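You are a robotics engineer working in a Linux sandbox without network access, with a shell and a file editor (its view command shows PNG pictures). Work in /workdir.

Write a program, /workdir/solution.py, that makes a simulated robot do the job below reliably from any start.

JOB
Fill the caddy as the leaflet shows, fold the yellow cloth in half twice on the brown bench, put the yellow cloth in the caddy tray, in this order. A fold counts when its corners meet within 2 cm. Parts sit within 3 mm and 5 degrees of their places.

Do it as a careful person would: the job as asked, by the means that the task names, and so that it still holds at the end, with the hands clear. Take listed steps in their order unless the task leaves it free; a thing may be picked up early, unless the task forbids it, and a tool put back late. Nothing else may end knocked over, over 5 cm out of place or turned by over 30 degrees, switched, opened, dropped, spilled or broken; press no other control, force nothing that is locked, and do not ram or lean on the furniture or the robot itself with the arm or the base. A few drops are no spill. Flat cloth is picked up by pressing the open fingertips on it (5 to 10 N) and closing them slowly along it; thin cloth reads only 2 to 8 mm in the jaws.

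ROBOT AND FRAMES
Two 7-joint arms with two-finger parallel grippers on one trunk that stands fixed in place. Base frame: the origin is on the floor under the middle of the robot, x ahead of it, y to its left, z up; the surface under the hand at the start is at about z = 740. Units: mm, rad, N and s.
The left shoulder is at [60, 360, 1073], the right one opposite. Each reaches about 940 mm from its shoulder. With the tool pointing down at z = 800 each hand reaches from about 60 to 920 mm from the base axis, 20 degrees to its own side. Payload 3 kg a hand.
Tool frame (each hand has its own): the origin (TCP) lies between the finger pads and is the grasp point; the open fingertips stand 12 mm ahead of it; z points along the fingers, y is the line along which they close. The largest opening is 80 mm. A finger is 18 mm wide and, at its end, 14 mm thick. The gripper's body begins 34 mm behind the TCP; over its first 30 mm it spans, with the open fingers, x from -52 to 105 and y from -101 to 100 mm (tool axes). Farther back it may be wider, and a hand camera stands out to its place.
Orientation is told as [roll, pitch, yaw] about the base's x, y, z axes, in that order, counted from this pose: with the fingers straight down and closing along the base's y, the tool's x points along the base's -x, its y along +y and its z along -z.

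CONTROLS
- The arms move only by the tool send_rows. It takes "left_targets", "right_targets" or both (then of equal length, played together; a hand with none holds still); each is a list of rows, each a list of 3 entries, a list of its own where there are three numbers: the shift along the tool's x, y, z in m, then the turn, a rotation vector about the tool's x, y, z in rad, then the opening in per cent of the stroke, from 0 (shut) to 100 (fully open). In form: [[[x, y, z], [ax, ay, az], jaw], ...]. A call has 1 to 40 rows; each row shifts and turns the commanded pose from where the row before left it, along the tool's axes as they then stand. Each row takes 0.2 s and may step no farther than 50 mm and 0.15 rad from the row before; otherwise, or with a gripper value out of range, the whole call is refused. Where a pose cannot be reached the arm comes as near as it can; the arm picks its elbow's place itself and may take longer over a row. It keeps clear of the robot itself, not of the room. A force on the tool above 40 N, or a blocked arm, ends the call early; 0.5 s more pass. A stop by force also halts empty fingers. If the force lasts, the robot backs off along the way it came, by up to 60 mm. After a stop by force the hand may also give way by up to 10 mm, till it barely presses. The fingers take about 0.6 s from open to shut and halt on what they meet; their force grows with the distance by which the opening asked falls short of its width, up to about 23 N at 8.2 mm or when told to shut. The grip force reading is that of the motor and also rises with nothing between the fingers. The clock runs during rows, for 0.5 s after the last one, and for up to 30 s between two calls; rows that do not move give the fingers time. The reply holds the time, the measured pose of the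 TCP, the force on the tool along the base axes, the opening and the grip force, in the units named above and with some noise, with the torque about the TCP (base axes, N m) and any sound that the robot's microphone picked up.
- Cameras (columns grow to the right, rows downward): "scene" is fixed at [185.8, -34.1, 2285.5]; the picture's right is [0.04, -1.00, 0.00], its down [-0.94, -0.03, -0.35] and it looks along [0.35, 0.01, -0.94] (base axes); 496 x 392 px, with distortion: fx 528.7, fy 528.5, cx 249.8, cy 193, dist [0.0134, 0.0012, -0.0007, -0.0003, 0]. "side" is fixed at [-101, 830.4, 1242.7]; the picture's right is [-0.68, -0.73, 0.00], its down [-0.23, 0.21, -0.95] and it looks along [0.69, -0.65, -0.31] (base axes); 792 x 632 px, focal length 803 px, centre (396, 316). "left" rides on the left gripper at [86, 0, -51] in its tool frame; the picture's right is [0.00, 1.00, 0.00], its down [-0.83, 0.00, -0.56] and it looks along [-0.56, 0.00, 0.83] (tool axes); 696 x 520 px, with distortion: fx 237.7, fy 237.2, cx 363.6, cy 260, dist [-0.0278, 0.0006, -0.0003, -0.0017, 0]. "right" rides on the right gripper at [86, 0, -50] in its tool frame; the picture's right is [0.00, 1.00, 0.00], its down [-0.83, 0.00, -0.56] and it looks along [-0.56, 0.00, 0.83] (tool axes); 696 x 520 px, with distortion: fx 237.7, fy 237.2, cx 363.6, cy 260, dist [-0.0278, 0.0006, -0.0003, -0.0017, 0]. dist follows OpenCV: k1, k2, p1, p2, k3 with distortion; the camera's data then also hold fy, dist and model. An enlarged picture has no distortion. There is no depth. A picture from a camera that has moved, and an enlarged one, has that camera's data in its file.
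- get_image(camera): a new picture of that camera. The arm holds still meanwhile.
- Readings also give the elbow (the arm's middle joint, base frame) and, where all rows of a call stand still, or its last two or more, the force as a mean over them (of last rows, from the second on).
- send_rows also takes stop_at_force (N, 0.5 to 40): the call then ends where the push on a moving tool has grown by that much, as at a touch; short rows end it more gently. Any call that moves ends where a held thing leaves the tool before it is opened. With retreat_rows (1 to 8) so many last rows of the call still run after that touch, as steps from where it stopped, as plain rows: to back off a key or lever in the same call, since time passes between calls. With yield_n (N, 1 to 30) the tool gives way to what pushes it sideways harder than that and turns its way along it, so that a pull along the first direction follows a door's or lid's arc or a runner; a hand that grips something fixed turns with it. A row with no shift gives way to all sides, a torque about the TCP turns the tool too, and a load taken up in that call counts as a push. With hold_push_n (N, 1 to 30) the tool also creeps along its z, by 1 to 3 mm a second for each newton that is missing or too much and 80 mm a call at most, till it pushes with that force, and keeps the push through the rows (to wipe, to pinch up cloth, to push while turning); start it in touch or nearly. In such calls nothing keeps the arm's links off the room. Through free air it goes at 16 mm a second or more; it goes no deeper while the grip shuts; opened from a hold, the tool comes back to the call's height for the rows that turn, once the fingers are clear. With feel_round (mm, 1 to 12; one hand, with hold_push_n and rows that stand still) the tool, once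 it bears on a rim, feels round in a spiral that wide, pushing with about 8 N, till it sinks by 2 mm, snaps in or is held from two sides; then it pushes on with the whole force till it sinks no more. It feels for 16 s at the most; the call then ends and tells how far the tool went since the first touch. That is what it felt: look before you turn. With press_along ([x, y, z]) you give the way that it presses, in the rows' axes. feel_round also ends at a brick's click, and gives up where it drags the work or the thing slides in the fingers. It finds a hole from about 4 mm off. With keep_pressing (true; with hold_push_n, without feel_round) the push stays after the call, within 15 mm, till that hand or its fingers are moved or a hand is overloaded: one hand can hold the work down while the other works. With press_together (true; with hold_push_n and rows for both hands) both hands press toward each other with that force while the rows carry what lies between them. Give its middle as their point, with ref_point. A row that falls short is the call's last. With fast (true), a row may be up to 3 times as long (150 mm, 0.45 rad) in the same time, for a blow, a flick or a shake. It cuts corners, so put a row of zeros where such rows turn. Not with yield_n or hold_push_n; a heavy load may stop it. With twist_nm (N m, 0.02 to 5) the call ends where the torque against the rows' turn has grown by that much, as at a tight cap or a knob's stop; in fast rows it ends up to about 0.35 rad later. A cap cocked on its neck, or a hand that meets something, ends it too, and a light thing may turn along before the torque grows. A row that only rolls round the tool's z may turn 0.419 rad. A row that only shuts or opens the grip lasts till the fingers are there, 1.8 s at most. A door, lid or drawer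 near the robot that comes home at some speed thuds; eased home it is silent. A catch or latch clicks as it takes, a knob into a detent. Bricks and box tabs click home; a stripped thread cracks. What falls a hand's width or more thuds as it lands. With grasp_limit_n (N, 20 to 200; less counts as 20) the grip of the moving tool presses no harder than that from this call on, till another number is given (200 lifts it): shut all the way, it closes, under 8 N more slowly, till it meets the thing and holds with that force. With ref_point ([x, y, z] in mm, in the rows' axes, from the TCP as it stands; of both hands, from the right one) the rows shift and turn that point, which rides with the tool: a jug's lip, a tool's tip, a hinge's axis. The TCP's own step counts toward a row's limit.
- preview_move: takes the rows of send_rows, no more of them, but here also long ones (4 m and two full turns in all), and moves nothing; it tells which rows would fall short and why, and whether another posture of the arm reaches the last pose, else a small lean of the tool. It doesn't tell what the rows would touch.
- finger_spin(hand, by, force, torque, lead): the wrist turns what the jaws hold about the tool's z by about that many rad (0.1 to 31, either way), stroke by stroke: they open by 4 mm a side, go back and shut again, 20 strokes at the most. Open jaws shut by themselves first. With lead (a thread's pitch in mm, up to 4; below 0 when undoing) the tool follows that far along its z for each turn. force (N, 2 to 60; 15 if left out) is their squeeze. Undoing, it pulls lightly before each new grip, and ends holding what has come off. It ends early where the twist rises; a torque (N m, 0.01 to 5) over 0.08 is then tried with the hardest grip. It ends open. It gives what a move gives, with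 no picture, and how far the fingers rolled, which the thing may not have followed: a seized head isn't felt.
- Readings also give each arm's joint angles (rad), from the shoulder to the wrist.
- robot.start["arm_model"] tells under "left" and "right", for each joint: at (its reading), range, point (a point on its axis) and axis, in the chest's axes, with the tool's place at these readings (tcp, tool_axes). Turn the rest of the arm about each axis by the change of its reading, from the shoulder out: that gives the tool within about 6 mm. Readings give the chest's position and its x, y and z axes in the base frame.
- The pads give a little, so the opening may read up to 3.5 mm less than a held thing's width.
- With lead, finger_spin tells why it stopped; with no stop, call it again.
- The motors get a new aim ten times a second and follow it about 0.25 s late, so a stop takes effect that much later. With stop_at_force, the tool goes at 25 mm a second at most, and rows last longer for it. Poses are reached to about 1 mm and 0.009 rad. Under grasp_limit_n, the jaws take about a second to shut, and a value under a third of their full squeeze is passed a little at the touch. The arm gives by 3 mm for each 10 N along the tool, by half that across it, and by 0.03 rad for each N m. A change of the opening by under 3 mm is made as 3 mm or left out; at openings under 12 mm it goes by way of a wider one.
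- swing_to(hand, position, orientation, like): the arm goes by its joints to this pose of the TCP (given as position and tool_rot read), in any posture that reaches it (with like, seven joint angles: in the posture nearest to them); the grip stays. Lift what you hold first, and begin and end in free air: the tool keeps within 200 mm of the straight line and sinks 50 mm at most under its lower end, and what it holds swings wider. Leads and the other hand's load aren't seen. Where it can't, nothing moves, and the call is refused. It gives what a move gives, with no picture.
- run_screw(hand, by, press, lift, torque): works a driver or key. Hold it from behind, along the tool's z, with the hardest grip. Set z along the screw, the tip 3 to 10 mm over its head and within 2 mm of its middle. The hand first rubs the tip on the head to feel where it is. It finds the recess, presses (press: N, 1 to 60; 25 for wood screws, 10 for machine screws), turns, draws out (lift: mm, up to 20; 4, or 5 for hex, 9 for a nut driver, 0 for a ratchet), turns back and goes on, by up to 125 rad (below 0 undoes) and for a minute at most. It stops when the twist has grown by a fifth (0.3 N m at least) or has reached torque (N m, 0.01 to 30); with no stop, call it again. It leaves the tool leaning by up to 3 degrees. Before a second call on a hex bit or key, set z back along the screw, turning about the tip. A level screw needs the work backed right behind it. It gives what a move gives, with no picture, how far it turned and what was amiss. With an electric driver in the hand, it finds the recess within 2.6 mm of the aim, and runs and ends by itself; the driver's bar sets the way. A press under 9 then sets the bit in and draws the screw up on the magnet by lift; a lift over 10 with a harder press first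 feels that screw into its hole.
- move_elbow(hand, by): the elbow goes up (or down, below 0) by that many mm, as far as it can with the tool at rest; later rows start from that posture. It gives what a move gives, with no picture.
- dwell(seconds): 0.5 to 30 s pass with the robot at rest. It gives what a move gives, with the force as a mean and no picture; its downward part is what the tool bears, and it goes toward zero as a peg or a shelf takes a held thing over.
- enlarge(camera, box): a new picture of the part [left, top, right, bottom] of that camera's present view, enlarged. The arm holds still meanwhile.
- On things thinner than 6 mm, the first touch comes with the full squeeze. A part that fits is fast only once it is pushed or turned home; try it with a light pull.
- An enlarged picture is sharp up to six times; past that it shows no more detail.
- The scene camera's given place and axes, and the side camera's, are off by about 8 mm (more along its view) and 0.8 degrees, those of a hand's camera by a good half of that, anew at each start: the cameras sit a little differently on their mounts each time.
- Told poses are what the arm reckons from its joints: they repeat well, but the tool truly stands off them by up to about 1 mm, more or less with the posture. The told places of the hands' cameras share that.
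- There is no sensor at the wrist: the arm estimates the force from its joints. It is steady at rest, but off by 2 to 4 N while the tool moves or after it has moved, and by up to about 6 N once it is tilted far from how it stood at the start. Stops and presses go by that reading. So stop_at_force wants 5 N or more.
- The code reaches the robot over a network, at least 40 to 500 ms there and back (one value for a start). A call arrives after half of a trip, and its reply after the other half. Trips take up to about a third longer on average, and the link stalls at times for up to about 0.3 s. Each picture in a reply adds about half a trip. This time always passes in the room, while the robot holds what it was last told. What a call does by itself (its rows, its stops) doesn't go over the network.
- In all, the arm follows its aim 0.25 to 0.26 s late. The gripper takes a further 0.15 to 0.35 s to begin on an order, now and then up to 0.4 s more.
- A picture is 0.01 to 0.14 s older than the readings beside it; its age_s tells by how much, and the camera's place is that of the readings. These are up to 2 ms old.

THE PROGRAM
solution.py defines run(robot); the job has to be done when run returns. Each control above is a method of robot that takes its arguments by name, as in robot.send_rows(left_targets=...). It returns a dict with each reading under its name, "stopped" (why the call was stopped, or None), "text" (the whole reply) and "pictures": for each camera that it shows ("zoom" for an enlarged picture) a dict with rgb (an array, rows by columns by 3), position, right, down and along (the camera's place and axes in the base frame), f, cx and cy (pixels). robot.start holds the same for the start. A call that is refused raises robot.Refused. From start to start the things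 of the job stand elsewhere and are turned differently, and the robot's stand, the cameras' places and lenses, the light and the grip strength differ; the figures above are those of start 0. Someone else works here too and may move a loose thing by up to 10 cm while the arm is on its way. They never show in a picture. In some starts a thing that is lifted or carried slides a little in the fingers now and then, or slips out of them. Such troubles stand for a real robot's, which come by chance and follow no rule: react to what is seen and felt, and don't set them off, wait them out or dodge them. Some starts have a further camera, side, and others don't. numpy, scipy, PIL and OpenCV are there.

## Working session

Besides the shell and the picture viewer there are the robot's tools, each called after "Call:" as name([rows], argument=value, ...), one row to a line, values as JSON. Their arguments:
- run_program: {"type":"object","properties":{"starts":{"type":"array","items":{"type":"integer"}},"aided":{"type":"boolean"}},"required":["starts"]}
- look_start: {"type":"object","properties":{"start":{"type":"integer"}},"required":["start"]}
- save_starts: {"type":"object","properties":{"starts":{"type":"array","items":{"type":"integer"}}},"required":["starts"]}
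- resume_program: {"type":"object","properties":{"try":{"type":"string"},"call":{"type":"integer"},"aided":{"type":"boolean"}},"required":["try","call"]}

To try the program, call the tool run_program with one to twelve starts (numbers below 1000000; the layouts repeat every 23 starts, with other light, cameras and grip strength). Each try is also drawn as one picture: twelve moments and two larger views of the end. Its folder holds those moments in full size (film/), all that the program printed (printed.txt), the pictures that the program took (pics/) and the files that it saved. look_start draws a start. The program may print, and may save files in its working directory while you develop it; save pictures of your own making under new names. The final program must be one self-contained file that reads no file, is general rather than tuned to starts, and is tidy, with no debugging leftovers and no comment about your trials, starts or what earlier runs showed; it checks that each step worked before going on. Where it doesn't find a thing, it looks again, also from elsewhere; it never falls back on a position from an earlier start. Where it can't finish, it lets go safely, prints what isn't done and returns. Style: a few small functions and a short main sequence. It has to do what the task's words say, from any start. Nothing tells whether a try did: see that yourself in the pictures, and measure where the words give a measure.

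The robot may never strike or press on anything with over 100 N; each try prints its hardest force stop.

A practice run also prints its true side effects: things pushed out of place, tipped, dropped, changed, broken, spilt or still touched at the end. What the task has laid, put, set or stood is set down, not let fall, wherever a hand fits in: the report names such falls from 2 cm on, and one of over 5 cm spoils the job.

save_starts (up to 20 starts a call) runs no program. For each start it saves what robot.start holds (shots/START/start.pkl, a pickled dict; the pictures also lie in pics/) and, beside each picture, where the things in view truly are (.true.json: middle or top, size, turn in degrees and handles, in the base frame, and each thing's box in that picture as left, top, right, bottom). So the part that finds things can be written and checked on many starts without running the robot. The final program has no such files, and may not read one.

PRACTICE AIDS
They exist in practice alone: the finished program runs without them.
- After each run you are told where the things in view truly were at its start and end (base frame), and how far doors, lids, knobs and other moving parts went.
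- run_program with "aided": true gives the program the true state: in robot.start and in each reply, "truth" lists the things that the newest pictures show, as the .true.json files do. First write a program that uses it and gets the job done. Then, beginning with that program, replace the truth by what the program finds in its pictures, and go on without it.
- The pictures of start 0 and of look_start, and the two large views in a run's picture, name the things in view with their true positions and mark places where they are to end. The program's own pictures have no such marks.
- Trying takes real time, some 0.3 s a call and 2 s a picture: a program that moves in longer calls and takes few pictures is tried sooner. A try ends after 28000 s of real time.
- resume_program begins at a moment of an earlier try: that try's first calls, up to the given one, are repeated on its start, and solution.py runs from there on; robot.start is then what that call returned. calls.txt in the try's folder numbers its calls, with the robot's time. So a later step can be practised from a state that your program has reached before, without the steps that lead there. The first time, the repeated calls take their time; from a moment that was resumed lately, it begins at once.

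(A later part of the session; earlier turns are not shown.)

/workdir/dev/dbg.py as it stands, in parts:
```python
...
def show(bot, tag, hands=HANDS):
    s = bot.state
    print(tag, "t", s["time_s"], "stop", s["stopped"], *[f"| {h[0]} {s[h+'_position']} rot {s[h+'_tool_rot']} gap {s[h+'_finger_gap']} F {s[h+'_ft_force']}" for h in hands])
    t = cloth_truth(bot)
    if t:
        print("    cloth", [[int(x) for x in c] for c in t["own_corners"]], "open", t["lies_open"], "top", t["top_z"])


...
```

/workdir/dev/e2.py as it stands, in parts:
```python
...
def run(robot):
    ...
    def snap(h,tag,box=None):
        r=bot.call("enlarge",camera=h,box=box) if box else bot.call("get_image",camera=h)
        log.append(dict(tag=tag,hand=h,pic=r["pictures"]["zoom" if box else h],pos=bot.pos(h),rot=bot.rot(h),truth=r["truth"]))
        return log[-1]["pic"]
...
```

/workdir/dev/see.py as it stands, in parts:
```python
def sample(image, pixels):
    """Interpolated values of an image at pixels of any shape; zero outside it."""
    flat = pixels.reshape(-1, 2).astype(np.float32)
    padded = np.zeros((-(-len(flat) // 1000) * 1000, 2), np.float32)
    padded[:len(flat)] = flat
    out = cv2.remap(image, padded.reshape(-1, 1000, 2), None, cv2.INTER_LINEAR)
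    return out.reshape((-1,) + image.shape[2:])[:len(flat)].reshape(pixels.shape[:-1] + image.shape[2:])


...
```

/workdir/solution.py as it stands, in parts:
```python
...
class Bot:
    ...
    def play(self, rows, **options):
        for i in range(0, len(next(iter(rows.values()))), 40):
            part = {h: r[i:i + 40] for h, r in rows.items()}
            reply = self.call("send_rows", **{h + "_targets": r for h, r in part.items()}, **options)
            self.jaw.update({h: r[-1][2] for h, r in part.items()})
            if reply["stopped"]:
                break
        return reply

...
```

View /workdir/dev/m.png

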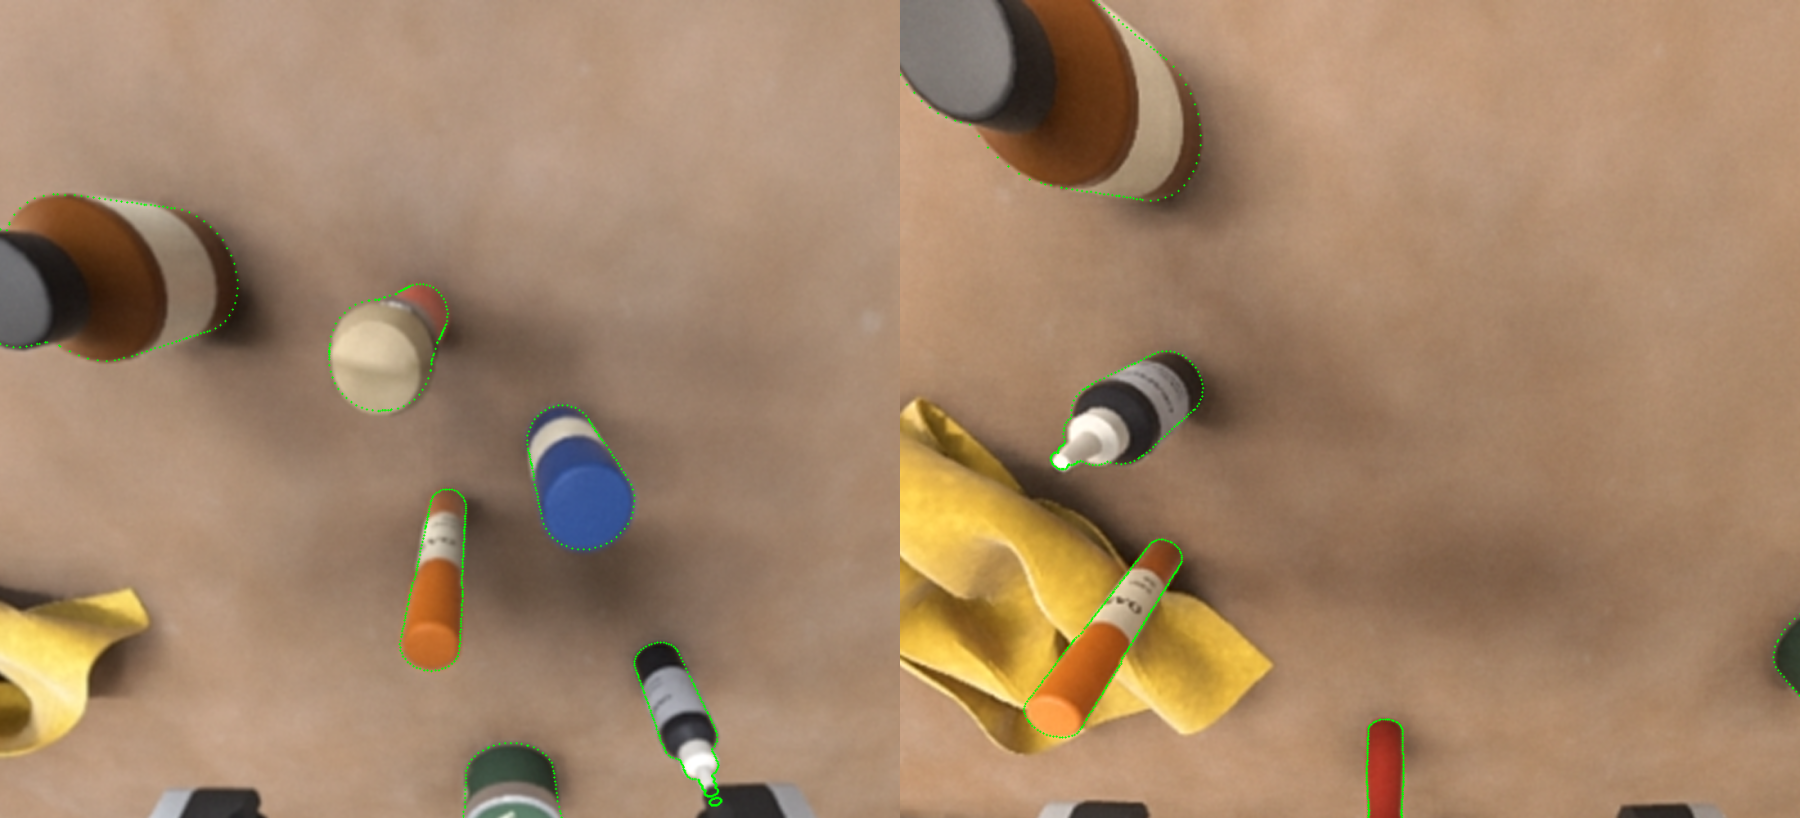

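```bash
cd /workdir; cat > dev/core.py <<'E'
from functools import cached_property

import cv2
import numpy as np
from scipy.optimize import least_squares
from scipy.spatial.transform import Rotation

HANDS = ("left", "right")
SIDE = {"left": 1, "right": -1}
DOWN = np.diag([-1.0, 1.0, -1.0])
UP = np.array([0.0, 0.0, 1.0])
LEVEL = np.eye(3)
BENCH = 740.0


class Trouble(Exception):
    """A step could not be completed."""


# ---------------------------------------------------------------- geometry

def vec(*a):
    return np.array(a, float)


def at(xy, z):
    return vec(xy[0], xy[1], z)


def norm(v):
    return np.linalg.norm(v, axis=-1)


def unit(v):
    return v / (norm(v)[..., None] + 1e-12)


def turn(rotvec):
    return Rotation.from_rotvec(rotvec).as_matrix()


def circle(n):
    a = np.arange(n) * 2 * np.pi / n
    return np.column_stack([np.cos(a), np.sin(a), 0 * a])


def grid(xs, ys):
    return np.stack(np.meshgrid(xs, ys, [0.0], indexing="ij"), -1).reshape(-1, 3)


def square(span, step):
    return grid(*[np.arange(-span, span + step / 2, step)] * 2)


def aim(yaw=0.0, tilt=0.0):
    """Tool axes with the fingers leaning forward by tilt, then turned about the vertical by yaw."""
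    return turn(yaw * UP) @ turn([0, -tilt, 0]) @ DOWN


def yaw_of(hand, axes):
    """The tool's yaw, counted on the side to which this wrist can turn."""
    middle = -0.9 * SIDE[hand]
    return (np.arctan2(-axes[0, 1], axes[1, 1]) - middle + np.pi) % (2 * np.pi) - np.pi + middle


def shoulder(hand):
    return vec(60, 360 * SIDE[hand], 1073)


def bearing(hand, point):
    d = point[:2] - shoulder(hand)[:2]
    return np.arctan2(d[1], d[0])


def spare_reach(hand, point, axes):
    """How many mm the arm could still stretch at this pose."""
    d = point - 207 * axes[:, 2] - shoulder(hand)
    along = d @ axes[:, 2]
    return 715 - np.hypot(along, np.sqrt(d @ d - along ** 2) - 88)


# ---------------------------------------------------------------- cameras

def sample(image, pixels):
    """Interpolated values of an image at pixels of any shape; zero outside it."""
    flat = pixels.reshape(-1, 2)
    padded = np.zeros((len(flat) // 1000 * 1000 + 1000, 2), np.float32)
    padded[:len(flat)] = flat
    out = cv2.remap(image, padded.reshape(-1, 1000, 2), None, cv2.INTER_LINEAR)
    return out.reshape((-1,) + image.shape[2:])[:len(flat)].reshape(pixels.shape[:-1] + image.shape[2:])


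class View:
    """A picture with its camera model; mount is the correction of the camera's told place."""

    def __init__(self, picture, mount=np.zeros(6), hand=None, tool=None):
        self.picture, self.hand, self.tool = picture, hand, tool
        self.rgb = picture["rgb"]
        self.focal = vec(picture["f"], picture.get("fy", picture["f"]))
        self.centre = vec(picture["cx"], picture["cy"])
        self.dist = np.asarray(picture.get("dist", np.zeros(5)), float)
        self.remount(mount)

    def remount(self, mount):
        told = np.column_stack([self.picture[k] for k in ("right", "down", "along")])
        self.axes = told @ turn(mount[3:])
        self.eye = self.picture["position"] + told @ mount[:3]

    def pixels(self, points):
        c = (np.asarray(points, float) - self.eye) @ self.axes
        x, y = (np.clip(c[..., k] / np.maximum(c[..., 2], 1e-3), -2.2, 2.2) for k in (0, 1))
        k1, k2, p1, p2, k3 = self.dist
        s = x * x + y * y
        g = 1 + s * (k1 + s * (k2 + s * k3))
        u = x * g + 2 * p1 * x * y + p2 * (s + 2 * x * x)
        v = y * g + p1 * (s + 2 * y * y) + 2 * p2 * x * y
        return np.stack([u, v], -1) * self.focal + self.centre

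    def rays(self, pixels):
        n = (np.asarray(pixels, float).reshape(-1, 1, 2) - self.centre) / self.focal
        n = cv2.undistortPoints(n, LEVEL, self.dist)[:, 0]
        return np.column_stack([n, np.ones(len(n))]) @ self.axes.T

    def on_level(self, pixels, z):
        d = self.rays(pixels)
        return self.eye + d * ((z - self.eye[2]) / d[:, 2])[:, None]

    def shows(self, pixels):
        return sample(self.open, pixels) > 0.99

    @cached_property
    def open(self):
        """One where the view is not blocked by the hand's own fingers and body."""
        mask = np.ones(self.rgb.shape[:2], np.uint8)
        if self.tool:
            position, axes, gap = self.tool
            finger = [(x, gap / 2 + y, z) for x in (-12, 12) for y, z in ((-2, 15), (17, 15), (-2, -12), (8, -34), (42, -34))]
            body = [(x, y, -32) for x in (-40, 22) for y in (-110, 110)]
            for part in (vec(*finger), vec(*finger) * [1, -1, 1], vec(*body)):
                cv2.fillConvexPoly(mask, cv2.convexHull(self.pixels(position + part @ axes.T).astype(np.int32)), 0)
        return mask.astype(np.float32)

    @cached_property
    def soft(self):
        return cv2.GaussianBlur(self.rgb.astype(np.float32), (0, 0), 0.7)

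    @cached_property
    def tint(self):
        """Colours relative to the bench's: log ratios red/green and blue/green, and log brightness."""
        px = self.pixels(grid(np.arange(540, 1000, 8), np.arange(-320, 320, 8) + np.clip(self.eye[1], -200, 200)) + BENCH * UP)
        rgb = sample(self.soft, px[self.shows(px)]) + 1
        warm = (rgb[:, 0] > 1.1 * rgb[:, 2]) & (rgb[:, 0] < 2 * rgb[:, 2])
        bench = np.median(rgb[warm], 0) if warm.sum() > 20 else vec(170, 140, 120)
        f = np.log((self.soft + 12) / (bench + 12))
        return np.stack([f[..., 0] - f[..., 1], f[..., 2] - f[..., 1], f.mean(-1)], -1).astype(np.float32)

    def edges(self, points, outward, reach, brighter=False):
        """Pixels of the strongest edge within reach (mm) of each point."""
        t = np.linspace(-reach - 1, reach + 1, 51)
        px = self.pixels(points[:, None] + t[:, None] * outward[:, None])
        slope = np.gradient(np.sqrt(sample(self.soft, px)), t, axis=1)
        strength = np.maximum(slope.sum(2), 0) / 1.7 if brighter else norm(slope)
        best = np.argmax(strength * (np.abs(t) <= reach), 1)
        peak = strength[np.arange(len(best)), best]
        weight = np.maximum(strength - 0.6 * peak[:, None], 0) * (np.abs(t - t[best, None]) < 1.2) + 1e-9
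        found = (px * weight[..., None]).sum(1) / weight.sum(1)[:, None]
        return found[(peak > 0.25) & self.shows(px[:, 0]) & self.shows(px[:, -1])]


# ---------------------------------------------------------------- the robot

class Bot:
    """Absolute moves and calibrated views on top of the robot's controls."""

    def __init__(self, robot):
        self.robot = robot
        self.state = dict(robot.start)
        self.jaw = {h: min(80.0, self.gap(h)) for h in HANDS}
        self.mount = {h: np.zeros(6) for h in HANDS}

    def call(self, name, **args):
        reply = getattr(self.robot, name)(**args)
        self.state.update(reply)
        return reply

    def pos(self, hand):
        return vec(*self.state[hand + "_position"])

    def rot(self, hand):
        return Rotation.from_euler("xyz", self.state[hand + "_tool_rot"]).as_matrix() @ DOWN

    def gap(self, hand):
        return self.state[hand + "_finger_gap"]

    def force(self, hand):
        return vec(*self.state[hand + "_ft_force"])

    def look(self, hand, around=None, detail_of=None):
        """A picture of the hand's camera: whole, or enlarged to the given points of an earlier view."""
        if around is None:
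            picture = self.call("get_image", camera=hand)["pictures"][hand]
        else:
            size = vec(*detail_of.rgb.shape[1::-1])
            px = np.clip(detail_of.pixels(around), 0, size)
            half = size / 2 * np.clip((np.ptp(px, axis=0) / size).max() * 1.1, 1 / 5, 1)
            middle = np.clip((px.min(0) + px.max(0)) / 2, half, size - half)
            box = [int(round(v)) for v in np.r_[middle - half, middle + half]]
            picture = self.call("enlarge", camera=hand, box=box)["pictures"]["zoom"]
        return View(picture, self.mount[hand], hand, (self.pos(hand), self.rot(hand), self.gap(hand)))

    def rows(self, paths, step, spin):
        """Rows for {hand: [(position, axes, opening in mm), ...]}; None keeps a value."""
        now = {h: (self.pos(h), self.rot(h), self.jaw[h]) for h in paths}
        rows = {h: [] for h in paths}
        for k in range(max(map(len, paths.values()))):
            legs, n = {}, 1
            for h, path in paths.items():
                goal = path[min(k, len(path) - 1)]
                (p0, r0, _), now[h] = now[h], tuple(a if b is None else b for a, b in zip(now[h], goal))
                p, r, _ = now[h]
                yaw = yaw_of(h, r) - yaw_of(h, r0)
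                lean = Rotation.from_matrix(r0.T @ turn(-yaw * UP) @ r).as_rotvec()
                legs[h] = p - p0, r0, yaw, lean
                n = max(n, int(np.ceil(max(norm(p - p0) / step, (abs(yaw) + norm(lean)) / spin))))
            for h, (shift, r0, yaw, lean) in legs.items():
                axes = [turn(yaw * t * UP) @ r0 @ turn(lean * t) for t in np.arange(n + 1) / n]
                rows[h] += [[(a.T @ shift / n / 1000).tolist(), Rotation.from_matrix(a.T @ b).as_rotvec().tolist(),
                             float(now[h][2]) / 0.8] for a, b in zip(axes, axes[1:])]
        return rows

    def play(self, rows, **options):
        for i in range(0, max(map(len, rows.values())), 40):
            part = {h: r[i:i + 40] for h, r in rows.items()}
            reply = self.call("send_rows", **{h + "_targets": r for h, r in part.items()}, **options)
            self.jaw.update({h: r[-1][2] * 0.8 for h, r in part.items()})
            if reply["stopped"]:
                return reply["stopped"]

    def both(self, paths, step=45.0, spin=0.145, **options):
        """Moves the hands together; returns why the move was stopped, if it was."""
        return self.play(self.rows(paths, step, spin), **options)

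    def move(self, hand, *path, **options):
        return self.both({hand: path}, **options)

    def grip(self, hand, opening, **options):
        return self.play({hand: [[[0, 0, 0], [0, 0, 0], opening / 0.8]]}, **options)

    def settle(self, hand, position, axes, within=0.4):
        """Corrects the remaining error of a pose."""
        for _ in range(3):
            if norm(self.pos(hand) - position) > within or norm((self.rot(hand) - axes).ravel()) > 0.012:
                self.move(hand, (position, axes, None), step=20)
E
rm dev/see.py
cat > dev/items.py <<'E'


# ---------------------------------------------------------------- the parts and the caddy

# Mean and spread of each colour, as View.tint gives it.
COLOURS = {
    "amber": ((0.26, -0.35, -0.80), (0.13, 0.19, 0.33)), "cream": ((-0.09, 0.04, 0.15), (0.05, 0.06, 0.28)),
    "black": ((-0.13, 0.16, -0.90), (0.08, 0.09, 0.50)), "bristle": ((-0.07, -0.03, 0.20), (0.04, 0.06, 0.25)),
    "metal": ((-0.16, 0.16, 0.05), (0.06, 0.08, 0.32)), "red": ((0.75, -0.05, -0.65), (0.25, 0.12, 0.35)),
    "orange": ((0.33, -0.52, -0.30), (0.14, 0.24, 0.38)), "green": ((-0.38, 0.03, -0.45), (0.13, 0.09, 0.45)),
    "blue": ((-0.47, 0.60, -0.35), (0.17, 0.20, 0.45)), "white": ((-0.16, 0.15, 0.38), (0.06, 0.07, 0.22)),
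}
BLOCK = BENCH + 32
SEAT = BENCH + 12


def likeness(view, colour):
    mean, spread = COLOURS[colour]
    return (np.exp(-(((view.tint - mean) / spread) ** 2).sum(2) / 3) * view.open).astype(np.float32)


class Part:
    """A solid of revolution. outline lists (height, radius, colour of the piece ending there) from the foot up."""

    def __init__(self, name, hole, hold, outline):
        self.name, self.hole, self.bore, self.hold = name, vec(*hole[:2], 0), hole[2], hold
        rings = []
        for (z0, r0, _), (z1, r1, colour) in zip([(0, 0, None)] + outline, outline):
            length = np.hypot(z1 - z0, r1 - r0)
            n = int(np.ceil(length / 8))
            rings += [(z0 + t * (z1 - z0), r0 + t * (r1 - r0), (r0 - r1) / length, (z1 - z0) / length, length / n, colour)
                      for t in (np.arange(n) + 0.5) / n if length > 1.4]
        z, r, nz, nr, width = (vec(*[ring[k] for ring in rings])[:, None, None] for k in range(5))
        self.points = (z * UP + r * circle(14)).reshape(-1, 3)
        self.normals = (nz * UP + nr * circle(14)).reshape(-1, 3)
        self.areas = np.repeat(r * width, 14)
        self.colours = np.repeat([ring[5] for ring in rings], 14)
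        heights, radii = vec(*[o[:2] for o in outline]).T
        self.height, self.radius = heights.max(), radii.max()
        rising = np.r_[True, np.diff(heights) > 0]
        self.z = np.union1d(heights, np.arange(4, self.height - 2, 3.0))
        self.r = np.interp(self.z, heights[rising], radii[rising])

    def scores(self, view, maps, foot, shifts, axes=LEVEL):
        """How well the picture's colours agree with the part at each shift from foot."""
        points, normals = foot + self.points @ axes.T, self.normals @ axes.T
        facing = (normals * unit(view.eye - points)).sum(1)
        weight = self.areas * facing * (facing > 0.3) * (points[:, 2] > foot[2] + (BLOCK - SEAT) * (foot[2] == SEAT))
        total, norm_ = np.zeros(len(shifts)), 1e-9
        for colour in set(self.colours[weight > 0]):
            if colour not in maps:
                maps[colour] = likeness(view, colour)
            mine = self.colours == colour
            inside, rim = mine & (weight > 0), mine & (np.abs(facing) < 0.25) & (self.areas > 12)
            share = np.sqrt(weight[inside].sum())
            total += sample(maps[colour], view.pixels(shifts[:, None] + points[inside])) @ weight[inside] / share
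            if rim.any():
                total -= share * sample(maps[colour], view.pixels(shifts[:, None] + points[rim] + 4 * normals[rim])).mean(1)
            norm_ += share
        return total / norm_

    def search(self, view, foot, span, step=2.0):
        shifts = square(span, step)
        scores = self.scores(view, view.maps, foot, shifts)
        return foot + shifts[scores.argmax()], scores.max()

    def miss(self, view, pixels, foot, axes=LEVEL):
        """By how much each pixel's ray passes the solid; zero on its outline."""
        return self.passing((view.eye - foot) @ axes, view.rays(pixels) @ axes)

    def passing(self, eye, rays):
        q = eye[:2] + ((self.z - eye[2]) / rays[:, 2:])[..., None] * rays[:, None, :2]
        return (norm(q) - self.r).min(1)

    def edges(self, view, foot, reach, axes=LEVEL):
        eye = (view.eye - foot) @ axes
        points = (self.z[:, None, None] * UP + self.r[:, None, None] * circle(48)).reshape(-1, 3)
        on = self.passing(eye, points - eye) > -0.04
        return view.edges(foot + points[on] @ axes.T, np.tile(circle(48), (len(self.z), 1))[on] @ axes.T, reach)


class Hole:
    """The rim of a part's hole, with the same measuring methods as a part."""

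    def __init__(self, radius):
        self.radius = radius

    def scores(self, view, centres):
        inner, outer = (view.pixels(centres[:, None] + (self.radius + d) * circle(20)) for d in (-2.2, 2.2))
        step = (sample(view.tint[..., 2], outer) - sample(view.tint[..., 2], inner)) * view.shows(outer) * view.shows(inner)
        return np.clip(step / 0.3, -1, 1).mean(1)

    def search(self, view, centre, span, step=1.5):
        centres = centre + square(span, step)
        scores = self.scores(view, centres)
        return centres[scores.argmax()], scores.max() - 0.3

    def miss(self, view, pixels, centre):
        return norm(view.on_level(pixels, centre[2]) - centre) - self.radius

    def edges(self, view, centre, reach):
        return view.edges(centre + self.radius * circle(64), circle(64), reach, brighter=True)


# In the leaflet's order. hole: place from the caddy's middle, and radius. hold: height at which the part is gripped.
PARTS = [
    Part("oil bottle", (-77.4, 39.1, 20.45), 96, [
        (0, 18.3, "amber"), (1.5, 19.7, "amber"), (23, 19.7, "amber"), (61, 19.9, "cream"), (66, 19.7, "amber"),
        (84, 10, "amber"), (84.1, 11.7, "black"), (99, 11.7, "black"), (100, 10.6, "black"), (100, 0, "black")]),
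    Part("wax brush", (-75.5, -40.8, 10.45), 96, [
        (0, 8.3, "red"), (1.5, 9.7, "red"), (35, 9.7, "red"), (58, 8, "red"), (74, 9.3, "red"), (74.1, 10.2, "metal"),
        (92, 10.2, "metal"), (107, 11.3, "bristle"), (117, 9.2, "bristle"), (121, 0, "bristle")]),
    Part("touch-up pen", (-75.6, -103.8, 8.4), 92, [
        (0, 6.6, "orange"), (1.5, 7.9, "orange"), (29, 7.9, "orange"), (70, 8.1, "cream"), (78, 7.9, "orange"),
        (78.1, 8.6, "orange"), (111, 8.6, "orange"), (112, 7.6, "orange"), (112, 0, "orange")]),
    Part("wax tin", (-135.2, 84.2, 27.4), 37, [
        (0, 25.5, "metal"), (1.5, 26.8, "metal"), (32, 26.9, "green"), (32.1, 27.5, "metal"), (42, 27.5, "metal"),
        (43, 26.5, "metal"), (43, 24, "metal"), (43, 0, "green")]),
    Part("filler stick", (-138.3, -5.7, 14.5), 62, [
        (0, 12.6, "blue"), (1.5, 13.9, "blue"), (21, 13.9, "blue"), (46, 14.1, "cream"), (46.1, 14.4, "blue"),
        (77, 14.4, "blue"), (78, 13.3, "blue"), (78, 0, "blue")]),
    Part("graphite puffer", (-138.5, -85.6, 12.5), 66, [
        (0, 10.5, "black"), (1.5, 11.8, "black"), (23, 11.8, "black"), (55, 12, "metal"), (62, 11.8, "black"),
        (68, 7, "black"), (78, 7, "white"), (80, 3.5, "white"), (96, 2.2, "white"), (96, 0, "white")]),
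]
HOLE = {part: Hole(part.bore) for part in PARTS}
SEEN = 0.25


def fit(residuals, start):
    return least_squares(residuals, start, loss="soft_l1", f_scale=0.3, diff_step=None).x


def refine(thing, view, place):
    """Fits a part or a hole to the edges near its place."""
    for reach in (2.5, 1.2):
        px = thing.edges(view, place, reach)
        if len(px) > 15:
            place = place + at(fit(lambda d: np.r_[thing.miss(view, px, place + at(d, 0)), 0.05 * d], np.zeros(2)), 0)
    return place


def scan_for(part, views):
    """Searches the whole bench for a standing part; returns its foot and the score."""
    best = None, -1.0
    for view in views:
        for tile in grid(np.arange(580, 1000, 100), np.arange(-800, 900, 100)) + BENCH * UP:
            if norm((tile - view.eye)[:2]) < 560 and view.shows(view.pixels(tile + square(50, 50))).any():
                best = max(best, part.search(view, tile, 50, 5 if part.radius < 15 else 8.3), key=lambda b: b[1])
    return best


def scan_for_caddy(views, free):
    """Searches for the pattern of the free holes; returns the caddy's middle, its axes and the score."""
    xs, ys = np.arange(400, 1100, 2.0), np.arange(-1000, 500, 2.0)
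    best = None, None, -1.0
    for view in views:
        px = view.pixels(grid(xs, ys).reshape(len(xs), -1, 3) + BLOCK * UP)
        light, shown = sample(view.tint[..., 2], px), view.shows(px)
        rims = {}
        for part in free:
            rims[part] = 0
            for c in circle(16)[:, :2]:
                inner, outer = (np.rint(-c * (part.bore + d) / 2).astype(int) for d in (-3.5, 3.5))
                step = (np.roll(light, outer, (0, 1)) - np.roll(light, inner, (0, 1))) * np.roll(shown, outer, (0, 1))
                rims[part] = rims[part] + np.clip(step / 0.3, -1, 1) * np.roll(shown, inner, (0, 1)) / 16
        for yaw in np.radians(np.arange(-40, 41, 2)):
            axes = turn(yaw * UP)
            total = sum(np.roll(rims[p], np.rint(-axes @ p.hole / 2).astype(int)[:2], (0, 1)) for p in free) / len(free)
            i, j = np.unravel_index(total.argmax(), total.shape)
            best = max(best, (vec(xs[i], ys[j], BLOCK), axes, total[i, j] - 0.3 - 0.02 * abs(yaw)), key=lambda b: b[2])
    return best


def calibrate(views, places):
    """Solves for both hand cameras' mounts and for the places of the things that their views show."""
    sightings = []
    for view in views:
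        for thing, place in places.items():
            if norm(place - view.eye) < 480:
                found, score = thing.search(view, place, 22)
                if score > SEEN:
                    sightings.append((view, thing, thing.edges(view, refine(thing, view, found), 1.2)))
    sightings = [s for s in sightings if len(s[2]) > 25]
    things, spread = list(places), vec(4, 4, 4, 0.007, 0.007, 0.007)

    def unpack(x):
        return ({h: x[6 * k:6 * k + 6] * spread for k, h in enumerate(HANDS)},
                {t: places[t] + at(x[12 + 2 * k:], 0) for k, t in enumerate(things)})

    def residuals(x):
        mounts, where = unpack(x)
        for view in views:
            view.remount(mounts[view.hand])
        misses = [thing.miss(view, px[::2], where[thing]) for view, thing, px in sightings]
        return np.concatenate(misses + [x[:12], x[12:] / 20])

    mounts, where = unpack(fit(residuals, np.zeros(12 + 2 * len(things))))
    for view in views:
        view.remount(mounts[view.hand])
    return mounts, where
E
python3 - <<'E'
s=open('/workdir/dev/core.py').read()
s=s.replace("""        self.remount(mount)

    def remount""","""        self.maps = {}
        self.remount(mount)

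    def remount""")
open('/workdir/dev/core.py','w').write(s)
E
cat > dev/t1.py <<'E'
import pickle,sys,time
exec(open('dev/core.py').read()+open('dev/items.py').read())
np.set_printoptions(precision=1,suppress=True,linewidth=150)
for s in [0,1,5,7,13,18]:
    D=pickle.load(open(f'runs/005_start{s}/log.pkl','rb')); T=D['T']
    V=[View(l['pic'],hand=l['hand'],tool=(l['pos'],l['rot'],80)) for l in D['log'] if l['tag']!='calz']
    t0=time.time(); places={}
    for p in PARTS:
        f,sc=scan_for(p,V[:2]); places[p]=f
        print(p.name.split()[-1],(f-T[p.name.split()[-1]]['centre'])[:2],round(sc,2),end='; ')
    t1=time.time()
    c,ax,sc=scan_for_caddy(V[:2],PARTS); print('caddy',(c-T['caddy']['centre'])[:2],round(ax[1,0],3),round(sc,2))
    for p in PARTS: places[HOLE[p]]=c+ax@p.hole
    t2=time.time()
    m,w=calibrate(V,places)
    print('   ',s,[f"{x:.1f}" for x in (t1-t0,t2-t1,time.time()-t2)],*[(w[p]-T[p.name.split()[-1]]['centre'])[:2] for p in PARTS],'|',*[(w[HOLE[p]]-p.hole-T['caddy']['centre'])[:2] for p in PARTS[::2]],m['left'][:3],m['right'][:3])
im=V[0].rgb*(0.5+0.5*V[0].open[...,None]); cv2.imwrite('dev/m.png',im[...,::-1])
E
python3 dev/t1.py
```

```text
bottle [-0.7  2.1] 0.53; brush [-1. -2.] 0.75; pen [-7.  1.] 0.78; tin [-4.2  3. ] 0.46; stick [-3. -2.] 0.74; puffer [-3. -1.] 0.51; caddy [-4.  0.] 0.0 0.7
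    0 ['2.6', '0.2', '4.9'] [2.3 0. ] [ 1.  -0.2] [0.1 0.5] [0.8 3.9] [ 0.2 -0.1] [-1.4  2.1] | [-0.4  0. ] [0.2 0.2] [-0.2 -0.4] [-0.5  5.  -7. ] [-1.4  3.3 -0.3]
bottle [159.6 -26.9] 0.18; brush [-4.  0.] 0.5; pen [-9.  2.] 0.71; tin [-5.2 -0.7] 0.54; stick [-5. -3.] 0.53; puffer [-5. -1.] 0.54; caddy [-2. -6.] 0.0 0.7
    1 ['2.5', '0.2', '5.2'] [159.6 -26.9] [ 0.8 -1.3] [-0.4 -0.1] [3.1 0.7] [ 0.7 -2.3] [-0.1  1. ] | [ 0.5 -0.4] [ 0.1 -0.4] [ 0.3 -0.2] [ 1.   4.4 -0.4] [ 2.8  1.1 -1.9]
bottle [ 2.6 -4.6] 0.43; brush [3. 2.] 0.52; pen [-1. -3.] 0.49; tin [1.1 3.9] 0.46; stick [ 1. -2.] 0.53; puffer [ 0. -2.] 0.51; caddy [-2.  4.] 0.0 0.7
    5 ['2.4', '0.3', '4.5'] [-0.   0.6] [-0.   0.8] [-0.4  0.3] [1.2 0.1] [-0.6  1.4] [-0.9  1.3] | [1.3 0.7] [1.4 0.5] [1.2 0.5] [ 0.7  3.7 -6.8] [ 0.3  4.3 -4.7]
bottle [-3.3 -6. ] 0.46; brush [-3. -5.] 0.5; pen [-14. -15.] 0.55; tin [-2.4 -3.3] 0.54; stick [-5. -2.] 0.51; puffer [-3. -6.] 0.7; caddy [-8.  0.] 0.0 0.7
    7 ['2.9', '0.2', '4.3'] [1.3 0.4] [ 2.2 -0.6] [ 0.8 -0.8] [ 2.  -0.5] [1.5 0.7] [ 1.1 -0.1] | [-0.2 -0.3] [-0.6 -0.9] [-0.6 -0.3] [1.5 0.9 3.6] [-0.7  8.6 -3.5]
bottle [-3. -7.] 0.53; brush [-1. -6.] 0.4; pen [ 1. -4.] 0.58; tin [-1.8 -3. ] 0.32; stick [ 0. -6.] 0.54; puffer [ 1. -2.] 0.65; caddy [-4. -2.] 0.0 0.69
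    13 ['2.3', '0.2', '4.2'] [ 1.5 -0.5] [ 2.3 -0. ] [ 1.1 -0.3] [ 0.7 -0.9] [ 1.2 -0.5] [ 1.1 -0.3] | [-0.3  0.2] [-0.1  0.3] [-0.3  0. ] [ 3.8  0.4 -1.9] [ 1.   2.2 -4.5]
bottle [-1.8  3.3] 0.44; brush [-3. -4.] 0.55; pen [-4. -1.] 0.6; tin [-2.5  0.4] 0.57; stick [-5. -1.] 0.63; puffer [-4. -2.] 0.62; caddy [-4. -4.] 0.0 0.7
    18 ['2.4', '0.2', '4.6'] [-0.3 -0.4] [ 0.8 -0.1] [-0.1  1. ] [ 0.9 -0.6] [ 0.2 -0.8] [0.3 0.1] | [-0.2  0.5] [-0.1  0.4] [-0.3  0.5] [-1.6  2.8  3.9] [5.1 0.  1.4][ WARN:0@44.521] global loadsave.cpp:1063 imwrite_ Unsupported depth image for selected encoder is fallbacked to CV_8U.
```

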